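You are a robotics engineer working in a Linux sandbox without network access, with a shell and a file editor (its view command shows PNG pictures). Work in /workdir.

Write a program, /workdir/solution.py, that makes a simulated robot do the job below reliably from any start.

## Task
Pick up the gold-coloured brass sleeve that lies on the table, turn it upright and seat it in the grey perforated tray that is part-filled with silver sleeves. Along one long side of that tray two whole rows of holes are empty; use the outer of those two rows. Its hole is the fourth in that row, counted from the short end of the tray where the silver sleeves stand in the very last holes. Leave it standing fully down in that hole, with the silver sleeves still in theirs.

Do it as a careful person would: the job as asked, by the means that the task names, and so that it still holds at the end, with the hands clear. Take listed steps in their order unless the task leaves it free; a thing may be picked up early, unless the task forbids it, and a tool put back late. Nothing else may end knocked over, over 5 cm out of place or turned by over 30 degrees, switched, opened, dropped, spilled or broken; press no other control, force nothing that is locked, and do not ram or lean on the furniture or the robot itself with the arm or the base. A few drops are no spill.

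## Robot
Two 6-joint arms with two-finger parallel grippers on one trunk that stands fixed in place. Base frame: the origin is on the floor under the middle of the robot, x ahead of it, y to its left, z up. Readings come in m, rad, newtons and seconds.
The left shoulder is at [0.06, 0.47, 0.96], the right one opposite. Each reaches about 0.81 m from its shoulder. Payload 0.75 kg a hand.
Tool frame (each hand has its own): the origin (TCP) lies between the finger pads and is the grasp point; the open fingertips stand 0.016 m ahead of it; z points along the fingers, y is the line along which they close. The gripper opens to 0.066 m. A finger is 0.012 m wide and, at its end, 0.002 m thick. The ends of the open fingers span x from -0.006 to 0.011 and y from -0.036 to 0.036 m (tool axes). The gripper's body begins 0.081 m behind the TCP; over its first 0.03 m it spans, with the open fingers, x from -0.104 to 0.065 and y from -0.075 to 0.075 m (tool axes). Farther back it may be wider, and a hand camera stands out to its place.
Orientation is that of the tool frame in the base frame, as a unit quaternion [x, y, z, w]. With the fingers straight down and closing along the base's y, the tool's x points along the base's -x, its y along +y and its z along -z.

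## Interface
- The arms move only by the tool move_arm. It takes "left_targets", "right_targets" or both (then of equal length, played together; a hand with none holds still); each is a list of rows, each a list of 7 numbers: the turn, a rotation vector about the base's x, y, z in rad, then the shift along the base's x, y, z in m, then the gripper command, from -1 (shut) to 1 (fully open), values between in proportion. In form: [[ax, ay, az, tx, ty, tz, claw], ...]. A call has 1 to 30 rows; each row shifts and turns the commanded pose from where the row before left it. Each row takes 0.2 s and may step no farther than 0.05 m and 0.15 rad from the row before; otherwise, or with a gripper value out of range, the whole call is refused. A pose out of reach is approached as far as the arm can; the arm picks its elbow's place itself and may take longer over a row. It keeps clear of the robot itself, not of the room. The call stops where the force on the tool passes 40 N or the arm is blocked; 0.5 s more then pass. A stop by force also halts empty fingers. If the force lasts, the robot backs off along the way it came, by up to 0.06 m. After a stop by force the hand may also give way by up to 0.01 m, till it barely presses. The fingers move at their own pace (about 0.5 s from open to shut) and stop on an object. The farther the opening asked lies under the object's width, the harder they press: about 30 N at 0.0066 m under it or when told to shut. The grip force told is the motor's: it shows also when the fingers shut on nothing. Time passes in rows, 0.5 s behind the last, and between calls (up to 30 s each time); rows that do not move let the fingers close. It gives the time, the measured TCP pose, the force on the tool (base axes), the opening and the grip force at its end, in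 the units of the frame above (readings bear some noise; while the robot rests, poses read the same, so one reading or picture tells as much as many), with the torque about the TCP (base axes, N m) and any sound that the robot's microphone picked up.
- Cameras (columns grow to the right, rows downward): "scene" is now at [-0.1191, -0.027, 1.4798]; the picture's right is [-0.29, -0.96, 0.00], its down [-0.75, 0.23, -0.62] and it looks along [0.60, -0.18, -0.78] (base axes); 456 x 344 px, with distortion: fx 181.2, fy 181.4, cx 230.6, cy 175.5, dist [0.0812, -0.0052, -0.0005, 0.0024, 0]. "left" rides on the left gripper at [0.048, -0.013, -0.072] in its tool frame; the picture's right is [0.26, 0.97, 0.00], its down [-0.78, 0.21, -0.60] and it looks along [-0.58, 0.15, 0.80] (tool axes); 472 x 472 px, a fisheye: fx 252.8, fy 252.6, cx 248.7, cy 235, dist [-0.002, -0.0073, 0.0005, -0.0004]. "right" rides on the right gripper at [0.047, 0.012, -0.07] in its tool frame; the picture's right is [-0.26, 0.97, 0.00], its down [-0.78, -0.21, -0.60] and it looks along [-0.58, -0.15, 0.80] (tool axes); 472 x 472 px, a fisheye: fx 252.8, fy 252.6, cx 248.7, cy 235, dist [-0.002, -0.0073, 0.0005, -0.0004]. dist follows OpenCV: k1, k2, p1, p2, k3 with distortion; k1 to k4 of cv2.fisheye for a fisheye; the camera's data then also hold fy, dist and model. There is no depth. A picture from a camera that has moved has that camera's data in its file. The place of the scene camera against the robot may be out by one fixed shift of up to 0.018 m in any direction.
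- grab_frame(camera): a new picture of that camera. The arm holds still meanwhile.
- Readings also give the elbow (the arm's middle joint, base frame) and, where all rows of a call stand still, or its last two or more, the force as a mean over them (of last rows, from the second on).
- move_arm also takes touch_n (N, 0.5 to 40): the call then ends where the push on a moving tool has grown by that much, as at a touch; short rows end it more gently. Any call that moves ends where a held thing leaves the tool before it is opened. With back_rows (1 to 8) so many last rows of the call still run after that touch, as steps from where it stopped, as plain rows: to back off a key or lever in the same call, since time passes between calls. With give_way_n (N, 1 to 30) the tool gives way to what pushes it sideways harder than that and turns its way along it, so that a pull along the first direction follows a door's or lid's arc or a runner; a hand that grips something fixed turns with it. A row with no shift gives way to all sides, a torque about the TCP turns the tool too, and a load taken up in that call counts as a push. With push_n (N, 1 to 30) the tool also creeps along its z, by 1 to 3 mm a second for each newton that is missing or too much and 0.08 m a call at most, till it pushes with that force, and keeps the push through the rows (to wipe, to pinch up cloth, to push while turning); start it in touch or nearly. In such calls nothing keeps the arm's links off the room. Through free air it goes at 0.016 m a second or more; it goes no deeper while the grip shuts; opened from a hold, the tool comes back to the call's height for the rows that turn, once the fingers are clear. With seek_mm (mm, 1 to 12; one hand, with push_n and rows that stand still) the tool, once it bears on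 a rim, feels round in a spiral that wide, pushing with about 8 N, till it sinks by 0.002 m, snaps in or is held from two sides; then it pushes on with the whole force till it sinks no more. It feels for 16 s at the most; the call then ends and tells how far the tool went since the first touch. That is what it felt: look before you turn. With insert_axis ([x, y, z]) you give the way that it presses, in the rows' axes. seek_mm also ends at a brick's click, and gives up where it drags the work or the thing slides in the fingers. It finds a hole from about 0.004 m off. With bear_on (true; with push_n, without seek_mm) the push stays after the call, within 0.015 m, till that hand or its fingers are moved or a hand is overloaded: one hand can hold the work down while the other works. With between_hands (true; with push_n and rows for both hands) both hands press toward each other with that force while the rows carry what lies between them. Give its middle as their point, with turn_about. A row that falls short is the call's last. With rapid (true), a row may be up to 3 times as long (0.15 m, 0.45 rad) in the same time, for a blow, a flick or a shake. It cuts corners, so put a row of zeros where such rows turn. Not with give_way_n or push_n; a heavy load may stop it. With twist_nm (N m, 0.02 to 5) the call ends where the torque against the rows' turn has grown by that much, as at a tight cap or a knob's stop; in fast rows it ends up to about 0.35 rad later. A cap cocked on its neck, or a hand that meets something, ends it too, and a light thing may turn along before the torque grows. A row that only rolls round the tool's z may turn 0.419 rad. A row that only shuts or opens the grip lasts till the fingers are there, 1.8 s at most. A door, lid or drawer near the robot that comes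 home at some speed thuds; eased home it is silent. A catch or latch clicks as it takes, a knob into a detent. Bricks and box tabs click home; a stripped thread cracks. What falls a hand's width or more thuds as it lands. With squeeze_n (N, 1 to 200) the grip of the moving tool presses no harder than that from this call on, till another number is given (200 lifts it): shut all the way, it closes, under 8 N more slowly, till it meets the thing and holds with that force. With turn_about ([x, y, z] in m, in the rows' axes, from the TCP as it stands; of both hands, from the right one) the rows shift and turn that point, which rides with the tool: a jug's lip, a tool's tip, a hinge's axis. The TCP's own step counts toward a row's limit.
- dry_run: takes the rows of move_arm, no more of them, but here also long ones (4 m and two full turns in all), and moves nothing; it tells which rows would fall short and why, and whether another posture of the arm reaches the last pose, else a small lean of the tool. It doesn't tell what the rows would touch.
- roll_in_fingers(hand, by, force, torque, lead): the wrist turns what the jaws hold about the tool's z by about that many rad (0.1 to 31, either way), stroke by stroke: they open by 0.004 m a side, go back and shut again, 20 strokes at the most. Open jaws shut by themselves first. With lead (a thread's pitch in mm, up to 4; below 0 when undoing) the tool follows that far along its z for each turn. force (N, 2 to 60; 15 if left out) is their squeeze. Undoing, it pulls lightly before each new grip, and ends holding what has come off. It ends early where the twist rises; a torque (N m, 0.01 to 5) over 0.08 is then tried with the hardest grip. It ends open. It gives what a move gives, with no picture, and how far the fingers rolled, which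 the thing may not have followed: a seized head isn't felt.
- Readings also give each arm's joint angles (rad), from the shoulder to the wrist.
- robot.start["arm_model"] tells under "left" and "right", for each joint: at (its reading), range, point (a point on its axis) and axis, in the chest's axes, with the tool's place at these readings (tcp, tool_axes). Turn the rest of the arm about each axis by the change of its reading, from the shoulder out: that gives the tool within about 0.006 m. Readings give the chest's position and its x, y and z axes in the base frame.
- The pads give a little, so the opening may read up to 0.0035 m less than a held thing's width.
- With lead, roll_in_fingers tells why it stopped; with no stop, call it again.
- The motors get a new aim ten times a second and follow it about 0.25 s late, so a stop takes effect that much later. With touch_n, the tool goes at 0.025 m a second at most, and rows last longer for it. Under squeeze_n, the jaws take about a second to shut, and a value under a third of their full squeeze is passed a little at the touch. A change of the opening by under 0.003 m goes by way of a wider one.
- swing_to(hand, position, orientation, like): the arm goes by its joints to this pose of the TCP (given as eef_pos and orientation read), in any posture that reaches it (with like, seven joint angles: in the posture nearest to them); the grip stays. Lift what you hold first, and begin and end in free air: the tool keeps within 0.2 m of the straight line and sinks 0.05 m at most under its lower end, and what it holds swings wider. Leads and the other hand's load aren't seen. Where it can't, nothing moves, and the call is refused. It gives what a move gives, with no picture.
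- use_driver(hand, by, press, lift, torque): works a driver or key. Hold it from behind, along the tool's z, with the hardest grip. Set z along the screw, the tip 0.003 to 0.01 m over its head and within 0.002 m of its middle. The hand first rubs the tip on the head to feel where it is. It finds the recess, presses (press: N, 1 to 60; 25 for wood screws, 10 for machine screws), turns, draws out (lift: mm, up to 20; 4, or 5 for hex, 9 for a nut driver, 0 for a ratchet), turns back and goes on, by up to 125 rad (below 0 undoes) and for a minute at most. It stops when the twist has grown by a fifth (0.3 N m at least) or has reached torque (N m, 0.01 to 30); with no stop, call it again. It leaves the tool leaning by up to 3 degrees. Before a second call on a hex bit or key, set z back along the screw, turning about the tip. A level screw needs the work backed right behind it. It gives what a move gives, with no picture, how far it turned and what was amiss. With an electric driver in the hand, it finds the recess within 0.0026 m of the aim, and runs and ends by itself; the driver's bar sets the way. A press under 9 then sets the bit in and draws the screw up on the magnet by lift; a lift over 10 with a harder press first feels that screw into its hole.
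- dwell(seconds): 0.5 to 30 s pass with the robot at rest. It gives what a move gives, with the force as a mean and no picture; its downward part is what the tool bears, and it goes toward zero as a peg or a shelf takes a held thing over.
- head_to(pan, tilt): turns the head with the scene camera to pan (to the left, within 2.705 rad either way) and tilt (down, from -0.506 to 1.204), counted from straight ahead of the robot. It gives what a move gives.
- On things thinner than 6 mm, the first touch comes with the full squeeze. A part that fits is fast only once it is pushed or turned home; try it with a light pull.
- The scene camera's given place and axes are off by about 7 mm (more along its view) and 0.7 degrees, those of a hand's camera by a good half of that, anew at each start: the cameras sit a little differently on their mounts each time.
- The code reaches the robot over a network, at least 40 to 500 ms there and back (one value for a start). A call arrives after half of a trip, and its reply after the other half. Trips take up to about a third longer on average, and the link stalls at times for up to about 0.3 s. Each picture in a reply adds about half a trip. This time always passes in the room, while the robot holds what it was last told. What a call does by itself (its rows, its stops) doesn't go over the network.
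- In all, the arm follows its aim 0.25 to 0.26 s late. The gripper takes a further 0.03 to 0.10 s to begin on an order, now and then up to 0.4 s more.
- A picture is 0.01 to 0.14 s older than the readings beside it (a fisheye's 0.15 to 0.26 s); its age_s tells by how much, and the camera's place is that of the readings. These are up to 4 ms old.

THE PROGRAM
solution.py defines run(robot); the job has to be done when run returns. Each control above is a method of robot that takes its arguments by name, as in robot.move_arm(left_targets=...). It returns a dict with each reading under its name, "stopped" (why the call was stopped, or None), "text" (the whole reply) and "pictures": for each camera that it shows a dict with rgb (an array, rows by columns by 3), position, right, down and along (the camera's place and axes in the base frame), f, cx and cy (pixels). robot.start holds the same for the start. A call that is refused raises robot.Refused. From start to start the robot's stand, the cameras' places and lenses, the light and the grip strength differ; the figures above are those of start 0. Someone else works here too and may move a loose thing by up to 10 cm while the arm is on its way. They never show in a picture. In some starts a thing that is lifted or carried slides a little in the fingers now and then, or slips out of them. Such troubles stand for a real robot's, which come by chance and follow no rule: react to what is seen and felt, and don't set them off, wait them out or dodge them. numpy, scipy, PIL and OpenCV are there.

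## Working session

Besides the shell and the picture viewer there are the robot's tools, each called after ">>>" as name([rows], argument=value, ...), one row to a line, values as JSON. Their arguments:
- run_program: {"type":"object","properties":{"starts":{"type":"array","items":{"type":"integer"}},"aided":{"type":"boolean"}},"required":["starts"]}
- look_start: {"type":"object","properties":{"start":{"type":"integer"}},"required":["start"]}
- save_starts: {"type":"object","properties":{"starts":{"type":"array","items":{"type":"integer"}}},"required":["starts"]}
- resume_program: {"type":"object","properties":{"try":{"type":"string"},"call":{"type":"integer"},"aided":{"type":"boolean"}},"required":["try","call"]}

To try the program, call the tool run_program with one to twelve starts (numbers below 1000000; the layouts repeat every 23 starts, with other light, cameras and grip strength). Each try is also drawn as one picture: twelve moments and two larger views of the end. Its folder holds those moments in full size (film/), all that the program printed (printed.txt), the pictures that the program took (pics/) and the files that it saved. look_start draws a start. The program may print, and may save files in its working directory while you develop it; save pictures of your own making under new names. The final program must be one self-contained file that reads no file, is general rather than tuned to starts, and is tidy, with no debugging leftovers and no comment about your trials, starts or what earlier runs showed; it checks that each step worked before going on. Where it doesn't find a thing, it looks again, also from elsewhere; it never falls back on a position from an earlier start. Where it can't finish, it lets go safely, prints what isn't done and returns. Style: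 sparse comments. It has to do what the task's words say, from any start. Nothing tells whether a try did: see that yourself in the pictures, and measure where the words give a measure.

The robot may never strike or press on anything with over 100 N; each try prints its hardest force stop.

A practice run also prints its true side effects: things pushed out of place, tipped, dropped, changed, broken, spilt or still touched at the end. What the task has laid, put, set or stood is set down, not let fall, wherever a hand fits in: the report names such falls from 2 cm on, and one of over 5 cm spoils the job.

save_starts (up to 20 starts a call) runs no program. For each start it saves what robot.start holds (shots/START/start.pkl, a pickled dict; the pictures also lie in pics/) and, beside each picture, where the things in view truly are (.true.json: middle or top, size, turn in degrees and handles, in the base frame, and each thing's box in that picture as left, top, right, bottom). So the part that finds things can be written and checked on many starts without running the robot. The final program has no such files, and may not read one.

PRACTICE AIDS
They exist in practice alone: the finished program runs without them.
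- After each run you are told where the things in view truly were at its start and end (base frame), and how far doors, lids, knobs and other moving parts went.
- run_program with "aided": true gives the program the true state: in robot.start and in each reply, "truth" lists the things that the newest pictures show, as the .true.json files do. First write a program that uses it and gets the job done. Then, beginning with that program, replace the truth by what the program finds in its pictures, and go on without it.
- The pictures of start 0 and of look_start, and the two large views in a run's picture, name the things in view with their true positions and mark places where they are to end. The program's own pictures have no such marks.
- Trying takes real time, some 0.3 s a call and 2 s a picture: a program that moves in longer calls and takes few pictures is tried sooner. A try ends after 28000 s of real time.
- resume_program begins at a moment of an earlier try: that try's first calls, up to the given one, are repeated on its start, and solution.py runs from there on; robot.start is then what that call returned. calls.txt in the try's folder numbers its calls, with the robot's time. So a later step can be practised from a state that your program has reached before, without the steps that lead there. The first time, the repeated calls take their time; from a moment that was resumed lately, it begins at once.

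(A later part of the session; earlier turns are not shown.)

```bash
cd /workdir && cat dev/p2_sleeve.py dev/p3_arm.py
```

```text
# ---------------------------------------------------------------- the brass sleeve

def gold_map(view):
    """Yellowness of each pixel, with the camera's colour cast taken out."""
    rgb = view.rgb
    top, low = rgb.max(2), rgb.min(2)
    greys = rgb[(low > 70) & (top < 225) & (top - low < 0.25 * top)]
    if len(greys) > 500:
        rgb = rgb / np.median(greys / greys.mean(1, keepdims=True), axis=0)
    red, green, blue = np.moveaxis(rgb, 2, 0)
    return np.minimum(red, 1.15 * green) - blue - 0.5 * np.maximum(green - red, 0)


def lying_candidates(view, pose, centre, half):
    """Gold bars of the sleeve's size on the level plane through centre: (contrast, ends), best first."""
    step = 0.002
    grid = plane_grid(centre, half, step)
    flat = np.nan_to_num(view.sample(view.gold, view.project(grid, pose))).astype(np.float32)
    flat = cv2.morphologyEx(np.minimum(flat, 90), cv2.MORPH_TOPHAT, np.ones((11, 11), np.uint8))
    x, y = np.meshgrid(*[np.arange(-30, 31) * step] * 2)
    headings = np.arange(24) * np.pi / 24
    scores = []
    for heading in headings:
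        along, across = x * np.cos(heading) + y * np.sin(heading), y * np.cos(heading) - x * np.sin(heading)

        def mean(a, b, length, width):
            box = ((np.abs(along - a) <= length / 2) & (np.abs(across - b) <= width / 2)).astype(np.float32)
            return cv2.filter2D(flat, -1, box / box.sum())

        body = np.min([mean(a, 0, 0.016, 0.005) for a in (-0.017, 0, 0.017)], 0)
        around = [mean(0, b, 0.05, 0.005) for b in (-0.012, 0.012)] + [mean(a, 0, 0.012, 0.01) for a in (-0.048, 0.048)]
        scores.append(0.5 * (body + mean(0, 0, 0.06, 0.005)) - np.max(around, 0) - 2 * np.maximum(12 - body, 0))
    best, which = np.max(scores, 0), np.argmax(scores, 0)
    peaks = np.argwhere((best == ndimage.maximum_filter(best, 21)) & (best > 12))
    found = []
    for r, c in peaks:
        ends = grid[r, c] + np.outer([-0.5, 0.5], level(headings[which[r, c]])) * SLEEVE_LENGTH
        core = np.linspace(0.008, 0.057, 20), np.linspace(-0.002, 0.002, 5)
        gold, red = (np.nan_to_num(strip(view, pose, ends, image, *core)[0]) for image in (view.gold, view.rgb[..., 0]))
        saturation = np.median(gold) / (np.median(red) + 1)
        if saturation > 0.15:
            found.append((best[r, c] * min(saturation / 0.3, 1.0) ** 2, ends))
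    return sorted(found, key=lambda f: -f[0])


def strip(view, pose, ends, image, along, across):
    """The image on a flat strip that runs along the sleeve and faces the camera, and the strip's pixels."""
    axis = unit(ends[1] - ends[0])
    side = unit(np.cross(axis, ends.mean(0) - pose.p))
    pixels = view.project(ends[0] + along[:, None, None] * axis + across[None, :, None] * side, pose)
    return view.sample(image, pixels), side


def trace_axis(view, pose, ends, reach):
    """Shift a stretch of the sleeve's axis across the line of sight onto the gold in the picture."""
    step = 0.00025
    length = np.linalg.norm(ends[1] - ends[0])
    along = np.linspace(0.03, 0.97, 40) * length
    across = np.arange(-reach - 0.015, reach + 0.015, step)
    values, side = strip(view, pose, ends, view.gold, along, across)
    body = ndimage.uniform_filter1d(np.clip(np.nan_to_num(values), 0, 45), 28, axis=1)
    ridge = body - np.maximum(np.roll(body, 36, 1), np.roll(body, -36, 1))
    offsets = np.arange(-int(reach / step), int(reach / step) + 1, 2) + len(across) // 2
    first, last = np.meshgrid(offsets, offsets, indexing="ij")
    columns = np.round(first[..., None] + (last - first)[..., None] * along / length).astype(int)
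    score = ridge[np.arange(len(along)), columns].mean(-1)
    i, j = np.unravel_index(np.argmax(score), score.shape)
    view.line_score = score[i, j]  #dbg
    if score[i, j] < 7:
        return None
    ends = ends + np.outer(across[[offsets[i], offsets[j]]], side)

    across = np.arange(-0.009, 0.009, step)
    for _ in range(2):
        values, side = strip(view, pose, ends, view.gold, along, across)
        found = []
        for part in np.array_split(np.arange(len(along)), 10):
            profile = values[part].mean(0)
            edges = [falling_edge(profile[::way], across[::way] * way, SLEEVE_RADIUS) for way in (-1, 1)]
            if None not in edges:
                found.append((along[part].mean(), (edges[1] - edges[0]) / 2, edges[1] + edges[0]))
        if len(found) < 4:
            return None
        at, centre, width = np.array(found).T
        line = least_squares(lambda x: x[0] + (x[1] - x[0]) * at / length - centre, np.zeros(2),
                             loss="cauchy", f_scale=0.00015, x_scale=0.001).x
        ends = ends + np.outer(line, side)
    return ends if np.median(width) > 1.25 * SLEEVE_RADIUS else None


def falling_edge(profile, at, expected):
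    """Where the gold falls off near the expected place, or None."""
    inner = profile[(at > expected - 0.004) & (at < expected - 0.001)]
    outer = profile[(at > expected + 0.002) & (at < expected + 0.005)]
    if min(len(inner), len(outer)) < 3 or not np.isfinite(np.r_[inner, outer]).all():
        return None
    high, low = np.percentile(inner, 70), np.median(outer)
    if high - low < 8:
        return None
    k = np.flatnonzero((profile > (high + low) / 2) & (at < expected + 0.0025))[-1]
    return at[k] + (at[1] - at[0]) * np.clip((profile[k] - (high + low) / 2) / (profile[k] - profile[k + 1] + 1e-9), 0, 1)


def trace_end(view, pose, ends, reach):
    """The place on the axis, within reach of ends[1], where the sleeve's outline ends; or None."""
    step = 0.00025
    length = np.linalg.norm(ends[1] - ends[0])
    along = length + np.arange(-reach - 0.014, reach + 0.014, step)
    values, _ = strip(view, pose, ends, view.gold, along, np.arange(-0.0025, 0.0026, 0.0005))
    beside, _ = strip(view, pose, ends, view.gold, along, np.array([-0.009, -0.008, 0.008, 0.009]))
    profile = np.percentile(values, 65, axis=1)
    mean = ndimage.uniform_filter1d(np.minimum(np.nan_to_num(profile - np.median(beside, axis=1)), 35), 48)
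    drop = np.roll(mean, 24) - np.roll(mean, -24)
    drop[np.abs(along - length) > reach] = 0
    k = np.argmax(drop)
    if drop[k] < 8 or mean[k + 24] > 0.6 * mean[k - 24]:
        return None
    slope = np.nan_to_num(np.roll(profile, 4) - np.roll(profile, -4))
    k += np.argmax(slope[k - 10:k + 7]) - 10
    edge = falling_edge(profile, along, along[k])
    return None if edge is None else ends[0] + edge * unit(ends[1] - ends[0])


def overhang(ends, camera):
    """How far past ends[1] the rim of the end face seems to reach, seen from the camera."""
    ray, axis = unit(ends[1] - camera), unit(ends[1] - ends[0])
    return 0.9 * SLEEVE_RADIUS * abs(ray @ axis) / max(np.linalg.norm(np.cross(ray, axis)), 0.3)


def part_of(ends, start, stop):
    return ends[0] + np.outer([start, stop], unit(ends[1] - ends[0]))


def lying_sleeve(view, pose, ends, reach=0.01):
    """The ends of the lying sleeve, its known length giving the distance; None if it is not there."""
    for _ in range(2):
        middle = trace_axis(view, pose, part_of(ends, 0.008, SLEEVE_LENGTH - 0.008), reach)
        if middle is None:
            return None
        line = part_of(middle, -0.008, SLEEVE_LENGTH - 0.008)
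        tips = [trace_end(view, pose, line[::way], reach + 0.006) for way in (-1, 1)]
        if tips[0] is None or tips[1] is None:
            return None
        flat = (tips - pose.p) * ((ends.mean(0)[2] - pose.p[2]) / (tips - pose.p)[:, 2:]) + pose.p
        extra = np.array([overhang(flat[::-1], pose.p), overhang(flat, pose.p)])
        scale = (SLEEVE_LENGTH + extra.sum()) / np.linalg.norm(flat[1] - flat[0])
        if not 0.7 < scale < 1.4:
            return None
        ends = part_of(pose.p + (flat - pose.p) * scale, extra[0], extra[0] + SLEEVE_LENGTH)
        reach = 0.003
    return ends


def sight_upright(view, pose, ends, reach, hidden_top):
    """What one picture shows of an upright sleeve (top, foot): two points of its axis, and its ends."""
    shown = min(SLEEVE_LENGTH - 0.004, ends[0][2] - 0.004)
    if shown - hidden_top < 0.01:
        return None
    middle = trace_axis(view, pose, part_of(ends, hidden_top, shown), reach)
    if middle is None:
        return None
    line = part_of(middle, -hidden_top, SLEEVE_LENGTH - hidden_top)
    top = trace_end(view, pose, line[::-1], reach + 0.004)
    foot = trace_end(view, pose, line, reach + 0.004) if ends[1][2] > 0.001 else None
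    return pose.p, middle, (top, foot)


def fit_upright(sightings, prior, doubt):
    """The sleeve's ends that best suit the sightings and a prior that may be out by doubt."""
    def ends_for(x):
        return part_of(prior + x.reshape(2, 3), 0, SLEEVE_LENGTH)

    def misses(x):
        ends, found = ends_for(x), []
        for camera, middle, tips in sightings:
            normal = unit(np.cross(ends[0] - camera, ends[1] - camera))
            found += list((middle - camera) @ normal / 0.00025)
            for tip, way in zip(tips, (-1, 1)):
                if tip is not None:
                    model = part_of(ends[::way], 0, SLEEVE_LENGTH + overhang(ends[::way], camera))[1]
                    found.append((tip - camera) @ unit(np.cross(normal, model - camera)) / (0.0006 if way > 0 else 0.001))
        return np.array(found)

    def cost(x):
        return np.r_[misses(x), (ends_for(x) - prior).ravel() / doubt, (prior[1] + x[3:] - ends_for(x)[1]) / 0.001]

    x = least_squares(cost, np.zeros(6), x_scale=0.001).x
    x = least_squares(cost, x, loss="cauchy", f_scale=1.5, x_scale=0.001).x
    return ends_for(x)


# ---------------------------------------------------------------- the arms

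REAL_JOINTS = [0, 1, 3, 4, 5, 6]
FULL_OPENING = 0.066
# Outlines of the gripper's body and of its half-open fingers, tool frame.
HULL = np.array([(x, y, z) for z in (-0.081, -0.111)
                 for x, width in ((-0.104, 0.03), (-0.04, 0.075), (0.04, 0.075), (0.065, 0.03))
                 for y in np.linspace(-width, width, 7)])
FINGERS = np.array([(x, side * y, z) for x in (-0.006, 0.009) for side in (-1, 1)
                    for y, z in ((0.018, 0.014), (0.018, -0.005), (0.026, -0.015), (0.02, -0.035), (0.036, -0.035))])
# A joint sticks until its command leads it by about PLAY, then lands within about JITTER (rad).
PLAY = np.array([0.002, 0.022, 0.007, 0.004, 0.004, 0.004])
JITTER = np.array([0.0004, 0.001, 0.002, 0.002, 0.0015, 0.002])
SUBSETS = np.array(list(itertools.product([0.0, 1.0], repeat=6)))
WITH_SHOULDER = SUBSETS[SUBSETS[:, 1] > 0]


class Trouble(Exception):
    """A step did not work."""


def tool_axes(heading, tilt, camera_up):
    """Fingers leaning from straight down towards the heading, closing level."""
    z = np.sin(tilt) * level(heading) - np.cos(tilt) * UP
    x = (np.cos(tilt) * level(heading) + np.sin(tilt) * UP) * (1 if camera_up else -1)
    return np.column_stack([x, np.cross(z, x), z])


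def placed(R, point, at):
    """The pose with axes R that brings a point of its own frame to a place."""
    return Pose(R, at - R @ point)


class Chain:
    """An arm's kinematics, from the model that the robot tells."""

    def __init__(self, start, side):
        model = start["arm_model"][side]
        chest = Pose(Rotation.from_matrix(np.transpose(start["chest axes"])).as_matrix(), start["chest position"])
        self.at, self.range = (np.array(model[key])[REAL_JOINTS] for key in ("at", "range"))
        self.points = chest(np.array(model["point"])[REAL_JOINTS])
        self.axes = unit(np.array(model["axis"])[REAL_JOINTS]) @ chest.R.T
        self.tool = chest @ Pose(Rotation.from_matrix(np.transpose(model["tool_axes"])).as_matrix(), model["tcp"])
        self.shoulder, self.wrist = self.points[1], self.tool.inv()(self.points[4])
        self.span = np.linalg.norm(np.diff(self.points[[1, 2, 4]], axis=0), axis=1).sum()

    def links(self, q):
        moved, points, axes = Pose(), [], []
        for point, axis, turn in zip(self.points, self.axes, rot(self.axes * (q - self.at)[:, None])):
            points.append(moved(point))
            axes.append(moved.R @ axis)
            moved = moved @ Pose(turn, point - turn @ point)
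        return moved @ self.tool, np.array(points), np.array(axes)

    def forward(self, q):
        return self.links(q)[0]

    def balls(self, q):
        """Centres and radii of balls that cover the forearm and the hand."""
        tool, points, _ = self.links(q)
        links = np.vstack([np.linspace(points[2], points[4], 6), tool(0.65 * self.wrist)])
        hand = tool(np.vstack([HULL, FINGERS * [1, 1.5, 1]]))
        return np.vstack([links, hand]), np.r_[np.full(len(links), 0.05), np.full(len(hand), 0.01)]

    def inverse(self, goal, q):
        """Joint angles for the goal near q, and what is left of the error."""
        for _ in range(50):
            tool, points, axes = self.links(q)
            wrist = tool(self.wrist)
            error = np.r_[goal(self.wrist) - wrist, 0.2 * rotvec(goal.R @ tool.R.T)]
            if np.linalg.norm(error) < 1e-6:
                break
            J = np.vstack([np.cross(axes, wrist - points).T, 0.2 * axes.T])
            step = J.T @ np.linalg.solve(J @ J.T + 1e-6 * np.eye(6), error)
            q = q + np.concatenate([part / max(1.0, np.abs(part).max() / 0.4) for part in (step[:3], step[3:])])
        return q, np.linalg.norm(error)

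    def posture(self, goal):
        """Joint angles for the goal with the elbow up and room to spare, or None."""
        out = goal(self.wrist) - self.shoulder
        if np.linalg.norm(out) > self.span - 0.008:
            return None
        pan = self.at[0] + (heading_of(out) - heading_of(self.points[4] - self.shoulder)) * self.axes[0, 2]
        q, error = self.inverse(goal, np.r_[pan, self.at[1:3], 0.0, 1.0, 0.0])
        q = wrapped(q)
        if q[4] < 0:
            q = wrapped(q * [1, 1, 1, 1, -1, 1] + [0, 0, 0, np.pi, 0, np.pi])
        inside = (q > self.range[:, 0] + 0.08).all() and (q < self.range[:, 1] - 0.08).all()
        return q if error < 1e-4 and inside else None


class Arm:
    def __init__(self, robot, side):
        self.robot, self.side = robot, side
        self.chain = Chain(robot.start, side)
        self.outwards = np.sign(self.chain.shoulder[1])
        self.read(robot.start)
        self.aim, self.command, self.claw = self.pose, self.q, 1.0
        self.slack = np.zeros(6)
        self.holding = False
        self.camera = self.pose.inv() @ View(robot.start["pictures"][side]).pose

    def read(self, reply):
        self.pose = Pose(Rotation.from_quat(reply[f"{self.side}_orientation"]).as_matrix(), reply[f"{self.side}_eef_pos"])
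        self.q = np.array(reply[f"{self.side}_joint angles"])[REAL_JOINTS]
        self.opening = float(reply[f"{self.side}_opening"])
        self.stopped = reply["stopped"]
        self.fell_short = f"{self.side} hand out of reach" in reply["text"]
        self.force = np.array(reply[f"{self.side}_force"])

    def check_free(self):
        if self.stopped:
            self.follow([self.aim], rest=2)
            raise Trouble(f"the {self.side} arm was stopped on its way")

    def look(self):
        return View(self.robot.grab_frame(camera=self.side)["pictures"][self.side])

    def rows(self, poses, longest=np.inf):
        rows = []
        for a, b in zip([self.aim] + poses, poses):
            turn, shift = rotvec(b.R @ a.R.T), b.p - a.p
            parts = int(max(np.linalg.norm(turn) / 3, np.linalg.norm(shift)) / longest) + 1
            rows += [np.r_[turn / parts, shift / parts, self.claw].tolist()] * parts
        return rows

    def clears_body(self, above, goal):
        """Whether the robot's own body leaves room to go down from one pose to the other."""
        poses = [self.chain.forward(q) for q in np.linspace(self.command, self.chain.posture(above), 16)[1:]]
        return "robot's body" not in self.robot.dry_run(**{f"{self.side}_targets": self.rows(poses + [goal])})["text"]

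    def follow(self, poses, rest=1):
        """Send the commanded pose through the poses, then rest for some rows."""
        rows, before, lead = self.rows(poses + poses[-1:] * rest, 0.048), self.q, self.command - self.q
        for i in range(0, len(rows), 30):
            self.read(self.robot.move_arm(**{f"{self.side}_targets": rows[i:i + 30]}))
            if self.stopped or self.fell_short:
                break
        self.aim = self.pose if self.stopped else self.chain.forward(self.q + lead) if self.fell_short else poses[-1]
        self.command = self.chain.inverse(self.aim, self.q)[0]
        moved, pushed = self.q - before, 0.0 if self.stopped else self.command - self.q - lead
        self.slack = np.where(np.abs(moved) > 0.004, np.sign(moved) * PLAY, np.clip(self.slack + pushed, -PLAY, PLAY))
        note(self, 'move')  #dbg
        if self.holding and self.opening < SLEEVE_RADIUS:
            self.holding = False
            raise Trouble("the sleeve slipped out of the fingers")

    def line(self, q_from, q_to):
        """Tool poses, close together, along a straight line in joint space."""
        count = int(np.abs(q_to - q_from).max() / 0.015) + 1
        return [self.chain.forward(q) for q in np.linspace(q_from, q_to, count + 1)[1:]]

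    def trace(self, poses):
        """Follow closely spaced poses at an easy pace."""
        kept = [self.aim]
        for pose in poses[:-1]:
            if np.linalg.norm(pose.p - kept[-1].p) > 0.018 or np.linalg.norm(rotvec(pose.R @ kept[-1].R.T)) > 0.085:
                kept.append(pose)
        self.follow(kept[1:] + poses[-1:])

    def miss(self, goal, point):
        return np.r_[goal(point) - self.pose(point), rotvec(goal.R @ self.pose.R.T)]

    def step(self, goal, point, weights, subsets=SUBSETS):
        """One step towards the goal, by those joints that gain more than their jitter spoils; False if none does."""
        want = self.miss(goal, point)
        want /= max(1.0, np.linalg.norm(want[:3]) / 0.03, np.linalg.norm(want[3:]) / 0.12)
        _, points, axes = self.chain.links(self.q)
        J = np.vstack([np.cross(axes, self.pose(point) - points).T, axes.T]) * weights[:, None]
        parts = J * subsets[:, None]
        normal = parts.swapaxes(1, 2) @ parts + 0.003 ** 2 * np.eye(6)
        turns = np.linalg.solve(normal, (want * weights @ parts)[..., None])[..., 0]
        # The shoulder's play is taken up by degrees on the way down, where too much would be a blow.
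        take_up = np.minimum(np.sign(turns) * PLAY - self.slack, 0.014) * subsets
        noise = (JITTER + 0.05 * np.abs(turns) + 0.2 * np.abs(take_up)) * subsets
        cost = ((turns @ J.T - want * weights) ** 2).sum(1) + noise ** 2 @ (J ** 2).sum(0)
        best = np.argmin(cost)
        if not subsets[best].any():
            return False
        turn = turns[best] / max(1.0, np.abs(turns[best]).max() / 0.3) + take_up[best]
        self.trace(self.line(self.command, self.command + turn))
        return True

    def reach(self, goal, point, weights, within, tries=4):
        """Step until the pose as read, rather than as commanded, is at the goal."""
        for _ in range(tries + int(np.linalg.norm(self.miss(goal, point) * weights) / 0.015)):
            if np.linalg.norm(self.miss(goal, point) * weights) < within or not self.step(goal, point, weights):
                break
            self.check_free()

    def sink(self, goal, point, weights):
        """Lower the point in short steps on the plumb line through its goal; True if something bears it on the way."""
        floor, lag, free = goal(point)[2], 0.0, self.force[2]
        for _ in range(30):
            height = self.pose(point)[2]
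            if height < floor + 0.001:
                return False
            drop = np.clip(height - floor, 0.002, 0.003)
            taut = self.slack[1] > 0.9 * PLAY[1]
            self.step(goal.shifted(UP * (height - drop - floor)), point, weights, WITH_SHOULDER)
            sunk = height - self.pose(point)[2]
            if self.stopped:
                break
            if sunk > 0.5 * drop or not taut:
                lag, free = 0.0, self.force[2]
            elif self.fell_short:
                return False
            else:
                lag += drop - sunk
                if lag > 0.025 or (self.force[2] > 8 and (lag > 0.0075 or self.force[2] > free + 5)):
                    break
        return True

    def grip(self, opening):
        self.holding = False
        self.claw = float(np.clip(2 * opening / FULL_OPENING - 1, -1, 1))
        self.follow([self.aim], rest=3)
```

```bash
cd /workdir && cat dev/p4_job.py
```

```text
# ---------------------------------------------------------------- the job

ATTEMPTS = 12
STANDING = SLEEVE_LENGTH - HOLE_DEPTH    # height of a seated sleeve over the tray
GRIP = np.array([0.001, 0.0, 0.0125])    # where the sleeve's axis crosses the fingers, tool frame
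GRIP_FROM_END = 0.016
# A leaning grasp lets a roll of the hand stand the sleeve up; a steep one serves only to lay it down better.
LEANING, STEEP = np.radians([30, 26, 22, 18, 15]), np.radians([8, -4])
# Views of the tray: the camera's place along it, before it and above it, and the hand's lean.
SURVEY = [(0.0, 0.1, 0.24, 0.27), (0.06, 0.09, 0.22, 0.25), (-0.06, 0.09, 0.22, 0.25), (0.0, 0.02, 0.24, 0.0)]
# Views of the hole: the angle to the holding hand, and the camera's distance and height.
VANTAGES = [(2.06, 0.18, 0.12), (2.27, 0.17, 0.10), (2.36, 0.19, 0.14), (1.95, 0.2, 0.15)]
# Weights of a pose's errors: shifts along x, y, z, then turns about them in metres a radian.
ROUGH = np.array([1, 1, 1, 0.15, 0.15, 0.15])
PICKING = np.array([1, 1, 1, 0.06, 0.06, 0.08])
ALIGNING = np.array([1, 1, 0.4, 0.04, 0.04, 0.01])
SINKING = np.array([1, 1, 1, 0.04, 0.04, 0.01])


def grasp_pose(ends, tilt, turn=0.0):
    """The hand's pose to grip a lying sleeve near ends[0]."""
    axis = unit(ends[1] - ends[0])
    return placed(tool_axes(heading_of(axis) + turn, tilt, True), GRIP, ends[0] + GRIP_FROM_END * axis)


def upright_pose(held, heading, foot):
    """The hand's pose that stands the held sleeve (top, foot in the tool frame) with its foot at a place."""
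    R = tool_axes(heading, np.pi / 2 - LEANING[1], False)
    return placed(turn_between(R @ unit(held[0] - held[1]), UP) @ R, held[1], foot)


def lying_pose(held, ends):
    """The hand's pose that lays the held sleeve at ends."""
    axis = unit(ends[1] - ends[0])
    R = tool_axes(heading_of(axis), LEANING[1], True)
    return placed(turn_between(R @ unit(held[1] - held[0]), axis) @ R, held[0], ends[0])


def at_rest(ends):
    """Ends in the tray frame, set on the tray or on the table, whichever is under them."""
    on_tray = (np.abs(ends.mean(0)[:2]) < TRAY_SIZE[:2] / 2).all()
    return np.c_[ends[:, :2], np.full(2, SLEEVE_RADIUS - (0.0 if on_tray else TRAY_SIZE[2]))]


class Job:
    def __init__(self, robot):
        self.arms = [Arm(robot, "left"), Arm(robot, "right")]
        # Each arm's readings err in their own way, so each has its own idea of where the tray is:
        # levelled for planning moves, and as last sighted for foretelling the next picture.
        self.tray, self.sighted = {}, {}
        self.goal = self.empty = None
        self.holder, self.held, self.heading = self.arms[0], None, None
        # Where the sleeve lies now if that is known, and where it has lain; tray frame.
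        self.lying, self.places = None, []
        self.failed = []
        self.vantages = itertools.cycle(VANTAGES)

    def other(self, arm):
        return self.arms[arm is self.arms[0]]

    def hole(self, arm):
        return self.tray[arm](HOLES[self.goal])

    # ------------------------------------------------------------ moving about

    def clearance(self, arm, points, margin):
        """How far the lowest of the points is over the table, the tray or the silver sleeves."""
        local = self.tray[arm].inv()(points)
        floor = np.where((np.abs(local[:, :2]) < TRAY_SIZE[:2] / 2 + margin).all(1), 0.0, -TRAY_SIZE[2])
        silver = HOLES if self.empty is None else HOLES[~self.empty]
        near = cKDTree(silver[:, :2]).query(local[:, :2])[0] < margin + SLEEVE_RADIUS
        return (local[:, 2] - np.where(near, STANDING, floor)).min()

    def crowded(self, arm, q, gap):
        """Whether the way to the joint angles closes in on the other arm to less than gap."""
        other = self.other(arm)
        centres, radii = other.chain.balls(other.q)
        gaps = [(cdist(arm.chain.balls(step)[0], centres) - radii - radii[:, None]).min()
                for step in np.linspace(arm.q, q, 25)]
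        return min(gaps) < min(gap, gaps[0] - 0.005)

    def travel(self, arm, goal, gap=0.05):
        """Swing the arm to a pose in free air, arching over what stands on the table; the other arm makes way."""
        q = arm.chain.posture(goal)
        if q is None:
            raise Trouble(f"the {arm.side} arm cannot reach the place")
        if self.crowded(arm, q, gap):
            self.park(self.other(arm))
        poses = arm.line(arm.command, q)
        arm.claw = -1.0 if arm.holding else 1.0
        if self.tray:
            points = np.vstack([HULL, GRIP] + ([self.held] if arm.holding else []))
            room = np.array([self.clearance(arm, pose(points), 0.025) for pose in poses])
            lift = ndimage.uniform_filter1d(ndimage.maximum_filter1d(np.maximum(0.05 - room, 0), 15), 15)
            poses = [pose.shifted(UP * up) for pose, up in zip(poses, lift)]
        arm.trace([arm.aim.shifted(s * (poses[0].p - arm.aim.p)) for s in np.linspace(0, 1, 20)] + poses)
        note(arm, 'travel')  #dbg
        arm.check_free()
        arm.reach(goal, GRIP, ROUGH, 0.012)

    def rise(self, arm, by):
        arm.reach(arm.pose.shifted(UP * by), GRIP, PICKING, 0.008)

    def park(self, arm):
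        goal = Pose(tool_axes(0, 0, False), arm.chain.shoulder + [0.25, -0.15 * arm.outwards, 0.06])
        if not arm.holding and np.linalg.norm(arm.miss(goal, GRIP) * ROUGH) > 0.04:
            self.travel(arm, goal, gap=-np.inf)

    def peer(self, arm, place, heading, back, height, tilt):
        """A picture of a place from back and above; None where the arm cannot get there."""
        goal = placed(tool_axes(heading, tilt, False), arm.camera.p, place - back * level(heading) + height * UP)
        if arm.chain.posture(goal) is None:
            return None
        self.travel(arm, goal)
        return arm.look()

    def sweep(self, first):
        """Pictures of the table from each hand: from where it is, then from other places."""
        arms = first, self.other(first)
        for arm in arms:
            yield arm, arm.look()
        for ahead, aside, arm in itertools.product((0.42, 0.55, 0.3), (0.1, 0.33), arms):
            view = self.peer(arm, np.r_[ahead, aside * arm.outwards, arm.chain.shoulder[2]], 0.0, 0.12, 0.1, 0.0)
            if view is not None:
                yield arm, view

    # ------------------------------------------------------------ the tray

    def keep_tray(self, arm, view, pose, both=False):
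        sighted = view.pose @ pose.inv()
        tray = placed(rot(UP * heading_of(sighted.R[:, 0])), pose.p, view.pose.p)
        if both or np.linalg.norm(tray.p - self.tray[arm].p) > 0.06:
            self.tray[self.other(arm)] = self.sighted[self.other(arm)] = tray
        self.tray[arm], self.sighted[arm] = tray, sighted

    def see_tray(self, arm, view, tracking=False):
        """The camera's pose in the tray frame, or None."""
        guess = self.sighted[arm].inv() @ view.pose
        pose = find_tray(view, guess, np.outer([0] if tracking else [0, -0.025, 0.025], UP), 0.24, self.empty)
        if pose is None and tracking:
            pose = fit_rims(view, guess, self.empty)
        note(arm, 'tray', pose, guess, view)  #dbg
        if pose is not None:
            self.keep_tray(arm, view, pose)
        return pose

    def find_hole(self):
        """Find the tray, read which of its holes are empty and count out the goal."""
        for arm, view in self.sweep(self.arms[1]):
            centres = view.pose.p + [0.15, 0, 0] - np.outer([0.15, 0.2, 0.26, 0.34], UP)
            pose = find_tray(view, view.pose, centres, 0.35)
            if pose is None:
                continue
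            self.keep_tray(arm, view, pose, both=True)
            arm = min(self.arms, key=lambda a: np.linalg.norm(a.chain.shoulder - self.tray[a].p))
            across = heading_of(self.tray[arm].R[:, 1] * np.sign(self.tray[arm].R[0, 1]))
            empty = np.zeros(len(HOLES), bool)
            for aside, back, height, tilt in SURVEY:
                view = self.peer(arm, self.tray[arm]([aside, 0, 0]), across, back, height, tilt)
                pose = None if view is None else self.see_tray(arm, view)
                if pose is None:
                    continue
                empty |= open_holes(view, pose)
                pattern = read_tray(empty)
                if pattern is not None:
                    half_turn, self.goal, self.empty = pattern
                    self.keep_tray(arm, view, Pose(rot(UP * np.pi * half_turn)) @ pose, both=True)
                    note(self, 'hole')  #dbg
                    return
        raise Trouble("the tray and its empty rows were not found")

    # ------------------------------------------------------------ picking up

    def spot_sleeve(self, arm, view, centre, half):
        """The ends of the lying sleeve near a place, on the table or on the tray; or None."""
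        heights = self.tray[arm].p[2] + SLEEVE_RADIUS - np.array([TRAY_SIZE[2], 0.0])
        found = [f for z in heights for f in lying_candidates(view, view.pose, np.r_[centre[:2], z], half)[:3]]
        for _, ends in sorted(found, key=lambda f: -f[0]):
            ends = lying_sleeve(view, view.pose, ends)
            note(self, 'spot', _, ends)  #dbg
            if ends is not None and heights[0] - 0.05 < ends[0, 2] < heights[1] + 0.04:
                return ends
        return None

    def locate(self, arm, view, ends):
        """The lying sleeve's ends in the tray frame."""
        tray = self.sighted[arm] if self.see_tray(arm, view) else self.tray[arm]
        return at_rest(tray.inv()(ends))

    def find_sleeve(self):
        for arm, view in self.sweep(self.holder):
            ends = self.spot_sleeve(arm, view, view.pose.p + [0.1, 0, 0], 0.3)
            if ends is not None:
                return self.locate(arm, view, ends)
        raise Trouble("the brass sleeve was not found")

    def headings(self, arm, held):
        """Costs and headings of the hand's ways into the hole; best is a bent wrist with reach and room to spare."""
        options = []
        for offset in np.radians([0, 5, 10, 15, 20, 25]):
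            heading = heading_of(self.hole(arm) - arm.chain.shoulder) + offset * arm.outwards
            poses = [upright_pose(held, heading, self.hole(arm) + UP * z) for z in (0.04, -HOLE_DEPTH)]
            postures = [arm.chain.posture(pose) for pose in poses]
            room = self.clearance(arm, poses[1](HULL), 0.008)
            if room > -0.005 and all(q is not None for q in postures):
                spare = arm.chain.span - np.linalg.norm(poses[1](arm.chain.wrist) - arm.chain.shoulder)
                lacking = np.maximum([0.35 - min(q[4] for q in postures), 0.04 - spare, 0.012 - room], 0)
                options.append((offset + lacking @ [6, 80, 60], heading))
        return sorted(options)

    def cramp(self, arm, pose):
        """How little room the hand has with its fingertips down at a pose, from 0 (ample) to 1 (none)."""
        points = np.vstack([pose(HULL) - 0.008 * UP, pose(FINGERS) + 0.008 * UP])
        return np.mean([self.clearance(arm, points, margin) < 0 for margin in (0.002, 0.006, 0.012, 0.02)])

    def can_descend(self, arm, pose):
        above, below = pose.shifted(UP * 0.11), pose.shifted([-0.01, 0, -0.02])
        if any(q is None or q[4] < 0.15 for q in map(arm.chain.posture, (above, below))):
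            return False
        self.park(self.other(arm))
        return arm.clears_body(above, below)

    def plan_grasp(self, lying, direct):
        """The best arm, order of the ends, lean and small turn to grasp with, or None.

        A direct grasp is one that can take the sleeve on into the hole.
        """
        options = []
        for arm, tilt in itertools.product(self.arms, LEANING if direct else np.r_[LEANING, STEEP]):
            onward = self.headings(arm, grasp_pose(lying, tilt).inv()(lying))
            if direct and not onward:
                continue
            for way, turn in itertools.product((1, -1), (0.0, -0.2, 0.2)):
                pose = grasp_pose(self.tray[arm](lying[::way]), tilt, turn)
                cramp, forwards = self.cramp(arm, pose), unit(pose.R[:2, 0])[0]
                cost = onward[0][0] - 3 * tilt - 2 * forwards if direct else 3 * abs(tilt)
                cost += 5 * abs(turn) + 6 * cramp + 6 * np.linalg.norm(pose.p - arm.chain.shoulder)
                if cramp < (0.6 if direct else 1.0):
                    options.append((cost + self.failed.count((arm, tilt)), pose, (arm, way, tilt, turn)))
        for _, pose, grasp in sorted(options, key=lambda option: option[0]):
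            if self.can_descend(grasp[0], pose):
                return grasp
        return None

    def track_sleeve(self, arm, view, ends, leeway):
        """Look for the lying sleeve where it was last seen; it may have moved by leeway at the most."""
        seen = lying_sleeve(view, view.pose, ends)
        seen = self.spot_sleeve(arm, view, ends.mean(0), 0.16) if seen is None else seen
        note(arm, 'track', seen)  #dbg
        if seen is None:
            raise Trouble("the sleeve is not where it was")
        seen = seen if (seen[1] - seen[0]) @ (ends[1] - ends[0]) > 0 else seen[::-1]
        if np.abs(seen - ends)[:, :2].max() > leeway:
            self.lying = self.locate(arm, view, seen)
            raise Trouble("the sleeve has moved")
        return seen

    def pick_up(self):
        """Take the lying sleeve; whether the grasp is a direct one."""
        lying, self.lying = self.find_sleeve() if self.lying is None else self.lying, None
        direct = self.plan_grasp(lying, True)
        grasp = direct or self.plan_grasp(lying, False)
        if grasp is None:
            raise Trouble("the sleeve lies where no hand can take it")
        arm, way, tilt, turn = grasp
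        note(self, 'grasp', arm.side, way, np.degrees(tilt), turn, bool(direct), lying)  #dbg
        self.holder, self.heading, ends = arm, None, self.tray[arm](lying[::way])
        self.travel(arm, grasp_pose(ends, tilt, turn).shifted(UP * 0.11))

        view = arm.look()
        ends = self.track_sleeve(arm, view, ends, 0.05)
        lying = self.locate(arm, view, ends)
        if self.cramp(arm, grasp_pose(self.tray[arm](lying), tilt, turn)) == 1:
            self.lying = lying
            raise Trouble("there is no room for that grasp")
        arm.claw = 0.0
        for height, leeway in ((0.07, 0.025), (0.035, 0.015), (0.018, 0.012)):
            arm.reach(grasp_pose(ends, tilt, turn).shifted(UP * height), GRIP, PICKING, 0.003)
            ends = self.track_sleeve(arm, arm.look(), ends, leeway)
        self.failed.append((arm, tilt))
        borne = arm.sink(grasp_pose(ends, tilt, turn).shifted(-0.02 * UP), GRIP, PICKING)
        note(arm, 'touch')  #dbg
        ends = self.track_sleeve(arm, arm.look(), ends, 0.012)
        if not borne or np.linalg.norm(arm.pose(GRIP) - grasp_pose(ends, tilt)(GRIP)) > 0.02:
            raise Trouble("the fingertips did not come down beside the sleeve")

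        arm.follow([arm.aim.shifted(UP * 0.005)], rest=0)
        arm.grip(0.0)
        if not SLEEVE_RADIUS < arm.opening < 2.5 * SLEEVE_RADIUS:
            raise Trouble("the fingers did not close on the sleeve")
        arm.holding, self.held = True, grasp_pose(ends, tilt).inv()(ends)
        self.failed.pop()
        self.places.append(lying)
        view = arm.look()
        seen = lying_sleeve(view, view.pose, arm.pose(self.held))
        note(arm, 'held', self.held, None if seen is None else arm.pose.inv()(seen))  #dbg
        if seen is not None:
            self.held = arm.pose.inv()(seen)
        self.rise(arm, 0.06)
        return direct is not None

    def resting_place(self):
        """Where to lay the held sleeve for a direct grasp: where it first lay, or off an end of the tray."""
        arm = self.holder
        middles = [self.places[0].mean(0)] + [np.array([side * (TRAY_SIZE[0] / 2 + 0.11), 0, 0]) for side in (-1, 1)]
        for middle, heading in itertools.product(middles, np.radians([90, 60, 120])):
            lying = at_rest(middle + np.outer([-0.5, 0.5], level(heading)) * SLEEVE_LENGTH)
            for way in (1, -1):
                pose = lying_pose(self.held, self.tray[arm](lying[::way]))
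                if lying[0, 2] < 0 and not self.cramp(arm, pose) and self.can_descend(arm, pose):
                    if self.plan_grasp(lying, True):
                        return lying[::way]
        return self.places[-1]

    def put_down(self):
        arm, lying = self.holder, self.resting_place()
        note(self, 'rest', lying)  #dbg
        goal = lying_pose(self.held, self.tray[arm](lying))
        self.park(self.other(arm))
        self.travel(arm, goal.shifted(UP * 0.08))
        arm.reach(goal.shifted(UP * 0.03), GRIP, PICKING, 0.004)
        arm.sink(goal.shifted(-0.03 * UP), GRIP, PICKING)
        arm.follow([arm.aim.shifted(UP * 0.005)], rest=0)
        arm.grip(0.03)
        self.lying, self.heading = lying, None
        self.rise(arm, 0.09)

    # ------------------------------------------------------------ seating

    def watch(self):
        """Take the free hand to its next place for seeing the hole from the side; whether it sees the tray."""
        arm = self.other(self.holder)
        for angle, back, height in itertools.islice(self.vantages, len(VANTAGES)):
            heading = self.heading - arm.outwards * angle
            place = self.hole(arm) - back * level(heading) + height * UP
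            goal = placed(tool_axes(heading, 0.87, False), arm.camera.p, place)
            q = arm.chain.posture(goal)
            if q is not None and not self.crowded(arm, q, 0.022):
                self.travel(arm, goal, gap=0.0)
                if self.see_tray(arm, arm.look()) is not None:
                    return True
        return False

    def measure(self, doubt, cameras=2):
        """The held sleeve's top and foot in the tray frame, from so many of the hands' cameras at least."""
        arm, watcher = self.holder, self.other(self.holder)
        for attempt, needed in enumerate((cameras, cameras, cameras, 1)):
            if attempt > 1:
                self.watch()
            views = {a: a.look() for a in (watcher, arm)}
            poses = {a: self.see_tray(a, view, True) for a, view in views.items()}
            poses[arm] = self.sighted[arm].inv() @ views[arm].pose
            to_tray = self.sighted[arm].inv() @ arm.pose
            ends = to_tray(self.held)
            for reach in (2 * doubt + 0.002, 0.002):
                sightings = [poses[a] and sight_upright(views[a], poses[a], ends, reach, hidden)
                             for a, hidden in ((watcher, 0.022), (arm, 0.028))]
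                note(self, 'sight', views, poses, sightings, ends)  #dbg
                sightings = [sighting for sighting in sightings if sighting]
                if len(sightings) < needed:
                    break
                ends = fit_upright(sightings, to_tray(self.held), doubt)
            else:
                self.held = to_tray.inv()(ends)
                return ends
            arm.follow([arm.aim])
            doubt = 0.014
        raise Trouble("the sleeve is not seen in the hand")

    def aligned(self, ends, height):
        """The hand's pose that stands the measured sleeve on the hole's axis, its foot at a height."""
        arm, R = self.holder, self.tray[self.holder].R
        upright = R @ turn_between(unit(ends[0] - ends[1]), UP) @ R.T
        foot = arm.pose(self.held[1]) + R @ (HOLES[self.goal] + UP * height - ends[1])
        return placed(upright @ arm.pose.R, self.held[1], foot)

    def carry(self):
        """Stand the sleeve up in the air and bring it over the hole."""
        arm = self.holder
        for _, self.heading in self.headings(arm, self.held):
            if arm.clears_body(*(upright_pose(self.held, self.heading, self.hole(arm) + UP * z) for z in (0.04, -0.06))):
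                break
        else:
            raise Trouble("the hole is out of reach with this grasp")
        note(self, 'heading', np.degrees(self.heading))  #dbg
        sides = self.tray[arm].R[:, :2].T
        sides = sides * np.sign(sides @ (arm.chain.shoulder - self.hole(arm)))[:, None]
        for offset in ((0.09, 0.035), (0.12, 0.07), (0.06, 0.0), (0.15, 0.02)):
            self.travel(arm, upright_pose(self.held, self.heading, self.hole(arm) + offset @ sides + UP * 0.06))
            if self.see_tray(arm, arm.look()) is not None:
                break
        else:
            raise Trouble("the holding hand does not see the tray")
        arm.reach(upright_pose(self.held, self.heading, self.hole(arm) + UP * 0.035), self.held[1], ROUGH, 0.006)
        self.see_tray(arm, arm.look())
        if not self.watch():
            raise Trouble("the watching hand does not see the tray")

    def enter(self):
        """Line the sleeve up over the hole by sight and start it in; its measured ends."""
        arm, doubt = self.holder, 0.008
        for _ in range(20):
            ends = self.measure(doubt)
            doubt, foot, height = 0.003, self.held[1], ends[1, 2]
            off = np.linalg.norm((ends[1] - HOLES[self.goal])[:2])
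            lean = np.linalg.norm(unit(ends[0] - ends[1])[:2])
            note(self, 'align', ends, off, lean, 2)  #dbg
            if height < -0.003 and off < 0.003:
                return ends
            if height < 0.008 and off < 0.003 and lean < 0.05:
                above, inside = self.aligned(ends, min(height, 0.003)), self.aligned(ends, -0.007)
                arm.reach(above, foot, ALIGNING, 0.0007, tries=6)
                if arm.sink(inside, foot, SINKING) and (arm.pose(foot) - inside(foot))[2] > 0.004:
                    note(arm, 'rim')  #dbg
                    arm.reach(above.shifted(UP * 0.008), foot, SINKING, 0.003)
            elif self.clearance(arm, self.aligned(ends, -HOLE_DEPTH / 2)(HULL), 0.0) < -0.005:
                raise Trouble("the sleeve has turned too far in the fingers")
            else:
                safe = min(0.005 + off + 0.05 * lean, max(height, 0.005))
                arm.reach(self.aligned(ends, max(safe, height - 0.02)), foot, ALIGNING, 0.001)
        raise Trouble("the sleeve did not go into the hole")

    def lower(self, ends):
        """Take the started sleeve down until the bottom of the hole bears it."""
        arm = self.holder
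        for depth in [HOLE_DEPTH / 2] + 3 * [HOLE_DEPTH + 0.008]:
            before = arm.pose(self.held[1])[2]
            borne = arm.sink(self.aligned(ends, -depth), self.held[1], SINKING)
            reached = before - arm.pose(self.held[1])[2] - ends[1, 2]
            note(self, 'lower', borne, np.array(reached))  #dbg
            if reached > HOLE_DEPTH - 0.003:
                return
            if borne:
                arm.follow([arm.aim.shifted(UP * 0.005)])
            ends = self.measure(0.003, cameras=0)
        if -ends[1, 2] < HOLE_DEPTH / 2:
            raise Trouble("the sleeve jammed in the hole")

    def let_go(self):
        arm = self.holder
        arm.follow([arm.aim.shifted(UP * 0.005)], rest=0)
        arm.grip(0.024)
        self.rise(arm, 0.03)
        arm.reach(arm.pose.shifted(-0.05 * arm.pose.R[:, 2]), GRIP, PICKING, 0.008)

    def seated(self):
        """Whether the sleeve is seen to stand fully down in its hole."""
        ideal = HOLES[self.goal] + np.outer([STANDING, -HOLE_DEPTH], UP)
        for attempt in range(2):
            if attempt:
                self.watch()
            sightings = []
            for arm in self.arms:
                view = arm.look()
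                pose = self.see_tray(arm, view, True)
                sighting = pose and sight_upright(view, pose, ideal, 0.004, 0.003)
                if sighting and sighting[2][0] is not None:
                    sightings.append(sighting)
            if sightings:
                top = fit_upright(sightings, ideal, 0.003)[0] - ideal[0]
                note(self, 'seated', top, len(sightings))  #dbg
                if np.linalg.norm(top[:2]) < 0.005 and abs(top[2]) < 0.0035:
                    return True
        return False

    # ------------------------------------------------------------ the whole

    def back_off(self):
        """Get the working hand out of the work, and empty."""
        arm = self.holder
        if self.tray and self.clearance(arm, arm.pose(np.vstack([HULL, GRIP])), 0.0) < 0.06:
            if not arm.holding:
                arm.grip(0.026)
            self.rise(arm, 0.07)
        if arm.holding:
            self.put_down()

    def attempt(self):
        self.back_off()
        if self.goal is None:
            self.find_hole()
        if self.heading is not None and self.seated():
            return
        if not self.pick_up():
            raise Trouble("the sleeve has to be laid down better first")
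        self.carry()
        self.lower(self.enter())
        self.let_go()
        if not self.seated():
            raise Trouble("the sleeve is not seen to stand in its hole")

    def withdraw(self):
        self.back_off()
        self.rise(self.holder, 0.04)
        for arm in self.arms:
            self.park(arm)


def persist(action, attempts):
    """Try an action until it works or keeps failing in the same way; whether it worked."""
    troubles = []
    while len(troubles) < attempts and troubles[-4:] != 4 * (troubles[-1:] or [None]):
        try:
            action()
            return True
        except Trouble as trouble:
            print("Trouble:", trouble)
            troubles.append(str(trouble))
            note(None, 'TROUBLE', trouble)  #dbg
    return False


def run(robot):
    robot = Log(robot)  #dbg
    job = Job(robot)
    seated = persist(job.attempt, ATTEMPTS)
    clear = persist(job.withdraw, 3)
    print("The brass sleeve is seated." if seated else "Not done: the brass sleeve is not seated in its hole.")
    if not clear:
        print("Not done: the hands could not be drawn clear.")
    robot.save()  #dbg
```

```bash
cd /workdir && cat dev/log.py dev/inject.py tools/lib.py tools/brief.py; ls runs runs/015_start1022 runs/014_start18
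```

```text
import pickle,time
np.set_printoptions(precision=4,suppress=True,linewidth=200)
NOTES=[];CALLS=[]
class Log:
    def __init__(s,robot):
        s.r=robot; CALLS.clear(); NOTES.clear(); CALLS.append(('start',{},robot.start)); s.start=robot.start; s.Refused=robot.Refused
    def __getattr__(s,n):
        def f(**k):
            r=getattr(s.r,n)(**k); CALLS.append((n,k,r)); return r
        return f
    def save(s):
        pickle.dump(CALLS,open('log.pkl','wb')); open('notes.txt','w').write('\n'.join(NOTES)+'\n')
def mm(x): return 'None' if x is None else '['+' '.join(f'{v:.1f}' for v in np.ravel(x)*1e3)+']'
def note(o,tag,*a):
    t=f'{len(CALLS)-1:3d} {tag} '
    if tag in('move','travel','touch','borne','rim'):
        t+=f'{o.side[0]} p{mm(o.pose.p)} q{np.round(o.q,2)} lead{np.round((o.command-o.q)*1e3).astype(int)} sl{np.round(o.slack/PLAY,1)} F{o.force} op{o.opening} {(o.stopped or "")[:110]}{"SHORT "+CALLS[-1][2]["text"].split("as the arm can")[-1][:110] if o.fell_short else ""}'
    elif tag=='tray':
        pose,guess,v=a
        t+=f'{o.side[0]} '+('None' if pose is None else f'cam{mm(pose.p)} d{mm(pose.p-guess.p)} r{np.round(np.degrees(rotvec(pose.R@guess.R.T)),1)}')+f' rim{np.round(getattr(v,"rim",[]),2)} opt{np.round(getattr(v,"options",[]),2).ravel()}'
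    elif tag=='hole': t+=f'{o.goal} {mm(o.hole(o.arms[1]))} '+'/'.join(''.join('.' if e else 'o' for e in r) for r in o.empty.reshape(ROWS,COLUMNS))
    elif tag=='spot': t+=f'{a[0]:.1f} {mm(a[1])}'
    elif tag=='sight': t+=str([None if s is None else [x is not None for x in s[2]] for s in a[2]])+str([round(float(getattr(v,'line_score',0))) for v in a[0].values()])
    elif tag=='fit': t+=f'{mm(a[0]-HOLES[o.goal])} m{np.round(a[1],1)}'
    elif tag=='align': t+=f'{mm(a[0]-HOLES[o.goal])} off {a[1]*1e3:.2f} lean {np.degrees(a[2]):.1f} cams {a[3]} held{mm(o.held)}'
    else: t+=' '.join(mm(x) if isinstance(x,np.ndarray) or x is None else str(x) for x in a)
    NOTES.append(' '.join(t.split()).replace('[ ','[').replace(' ]',']'))

# Practice-only harness: upsets the sleeve on purpose so that the recovery code gets used.
MODES=['move','drop']
_run=run
def run(robot):
    rng=np.random.default_rng(int(abs(sum(robot.start['left_eef_pos'])+sum(robot.start['right_eef_pos']))*1e5))
    mode=MODES[rng.integers(len(MODES))]
    st=dict(done=0)
    _carry,_follow,_rest,_measure=Job.carry,Arm.follow,Job.resting_place,Job.measure
    if mode=='move':
        def carry(s):
            if st['done']: return _carry(s)
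            st['done']=1; arm=s.holder
            for _ in range(60):
                a=rng.uniform(0,2*np.pi); m=s.places[0].mean(0)+level(a)*rng.uniform(0.05,0.1)
                ly=at_rest(m+np.outer([-.5,.5],level(rng.uniform(0,2*np.pi)))*SLEEVE_LENGTH)
                p=lying_pose(s.held,s.tray[arm](ly))
                if ly[0,2]<0 and s.cramp(arm,p)<0.3 and s.can_descend(arm,p) and p(HULL)[:,0].max()<s.tray[arm].p[0]+0.13: break
            Job.resting_place=lambda s:ly
            old=s.places[0]; s.put_down(); Job.resting_place=_rest
            note(None,'TROUBLE','INJECT move',s.tray[arm](ly))
            s.lying=old; s.places=[]; s.failed=[]
            raise Trouble('injected move')
        Job.carry=carry
    if mode=='drop':
        when=rng.uniform(*WHEN)
        def follow(a,poses,rest=1):
            if a.holding and not st['done']:
                ys=[p.p[1] for p in poses]; st.setdefault('y0',a.aim.p[1]); st.setdefault('z0',a.aim.p[2])
                hit=[i for i,p in enumerate(poses) if st['y0']-p.p[1]+min(p.p[2]-st['z0'],0.05)>when]
                if hit:
                    st['done']=1; i=hit[0]
                    if i: _follow(a,poses[:i],0)
                    a.claw=-0.55; a.holding=False; _follow(a,[poses[i]],1); a.claw=-1.0; a.holding=True
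                    note(a,'TROUBLE','INJECT drop',a.pose.p)
                    return _follow(a,[poses[i]],4)
            return _follow(a,poses,rest)
        Arm.follow=follow
    if mode=='slide':
        def measure(s,*a,**k):
            if st['done']<3 and rng.random()<0.6:
                st['done']+=1; ang=rng.normal()*0.15; ax=unit(s.held[1]-s.held[0])
                s.held=(s.held-GRIP)@rot([0,ang,0]).T+GRIP+ax*rng.normal()*0.004
                note(None,'TROUBLE','INJECT slide',round(np.degrees(ang),1))
            return _measure(s,*a,**k)
        Job.measure=measure
    try: _run(robot)
    finally: Job.carry,Arm.follow,Job.resting_place,Job.measure=_carry,_follow,_rest,_measure
WHEN=(0.02,0.36)
import glob,json,pickle,sys,time
src=''.join(open(f).read() for f in sorted(glob.glob('/workdir/dev/p[0-9]_*.py'))+['/workdir/dev/log.py'])
exec(compile(src,'sol','exec'))
np.set_printoptions(precision=4,suppress=True,linewidth=200)
def load(png):
    d=json.load(open(png[:-4]+'.json')); d['rgb']=cv2.imread(png)[:,:,::-1].copy(); return d
def canvas(v,s=2): return cv2.resize(v.rgb[:,:,::-1].astype(np.uint8),None,fx=s,fy=s,interpolation=cv2.INTER_CUBIC)
def dots(im,px,s=2,col=(0,0,255),r=0):
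    for p in np.reshape(px,(-1,2)):
        if np.isfinite(p).all(): cv2.circle(im,tuple(np.round((p+0.5)*s-0.5).astype(int).tolist()),r,col,-1)
def draw_tray(im,v,pose,s=2):
    dots(im,v.project(HOLES[:,None]+circle(12)*RIM_RADIUS,pose),s); dots(im,v.project(outline(0),pose),s,(255,0,255),1)
def tile(ims,cols,out='/workdir/viz/a.png'):
    H=max(i.shape[0] for i in ims);W=max(i.shape[1] for i in ims);rows=(len(ims)+cols-1)//cols
    o=np.zeros((rows*H,cols*W,3),np.uint8)
    for k,i in enumerate(ims): o[k//cols*H:k//cols*H+i.shape[0],k%cols*W:k%cols*W+i.shape[1]]=i
    cv2.imwrite(out,o)
import sys,re,glob,os
# one paragraph a try
for d in sorted(sum([glob.glob('/workdir/runs/'+a+'*') for a in sys.argv[1:]],[]),key=lambda d:(d.split('/')[-1][:3],int(d.split('start')[-1]))):
    if not os.path.exists(d+'/notes.txt'): print(d,'no notes'); continue
    out=[];prev=None
    for l in open(d+'/notes.txt'):
        w=l.split()
        if len(w)<2: continue
        n,tag=w[0],w[1]
        if tag=='align': out.append(f"a{n}({w[7][:-1]},{w[9]},{w[11]}{'' if w[13]=='2' else ' cams'+w[13]})")
        elif tag=='grasp': out.append(f'{n}:grasp {w[2][0]}{w[3]} {float(w[4]):.0f} {w[5]} {"" if w[6]=="True" else "RELAY"}')
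        elif tag=='tray' and w[3]=='None': out.append(f'{n}:no{w[2]}')
        elif tag=='touch': out.append(f"F{re.search(r'F.(.*?)]',l)[1].split()[2]}")
        elif tag=='rim': out.append(n+':RIM')
        elif tag in('lower','seated','TROUBLE','standing','shift'): out.append(f'{n}:'+' '.join(w[1:]))
        elif tag=='move' and ('stopped' in l or 'SHORT' in l): out.append(f"{n}:{w[2]} "+re.search(r'op[\d.]+ (.*)',l)[1][:70])
    print(d.split('/')[-1],' '.join(out))
runs:
002_start1
004_start0
005_start0
006_start0
007_start1
008_start1
009_start1
010_start0
010_start1
010_start2
011_start2
011_start3
011_start4
011_start5
011_start6
011_start7
012_start10
012_start11
012_start12
012_start13
012_start14
012_start4
012_start8
012_start9
013_start15
013_start16
013_start17
013_start18
013_start19
014_start15
014_start18
014_start20
014_start21
015_start1022
015_start2047
015_start3101
015_start4444
015_start5210
015_start6006
015_start7389
015_start8123

runs/014_start18:
calls.txt
film
film.png
log.pkl
notes.txt
pics
printed.txt
solution.py

runs/015_start1022:
calls.txt
film
film.png
log.pkl
notes.txt
pics
printed.txt
solution.py
```

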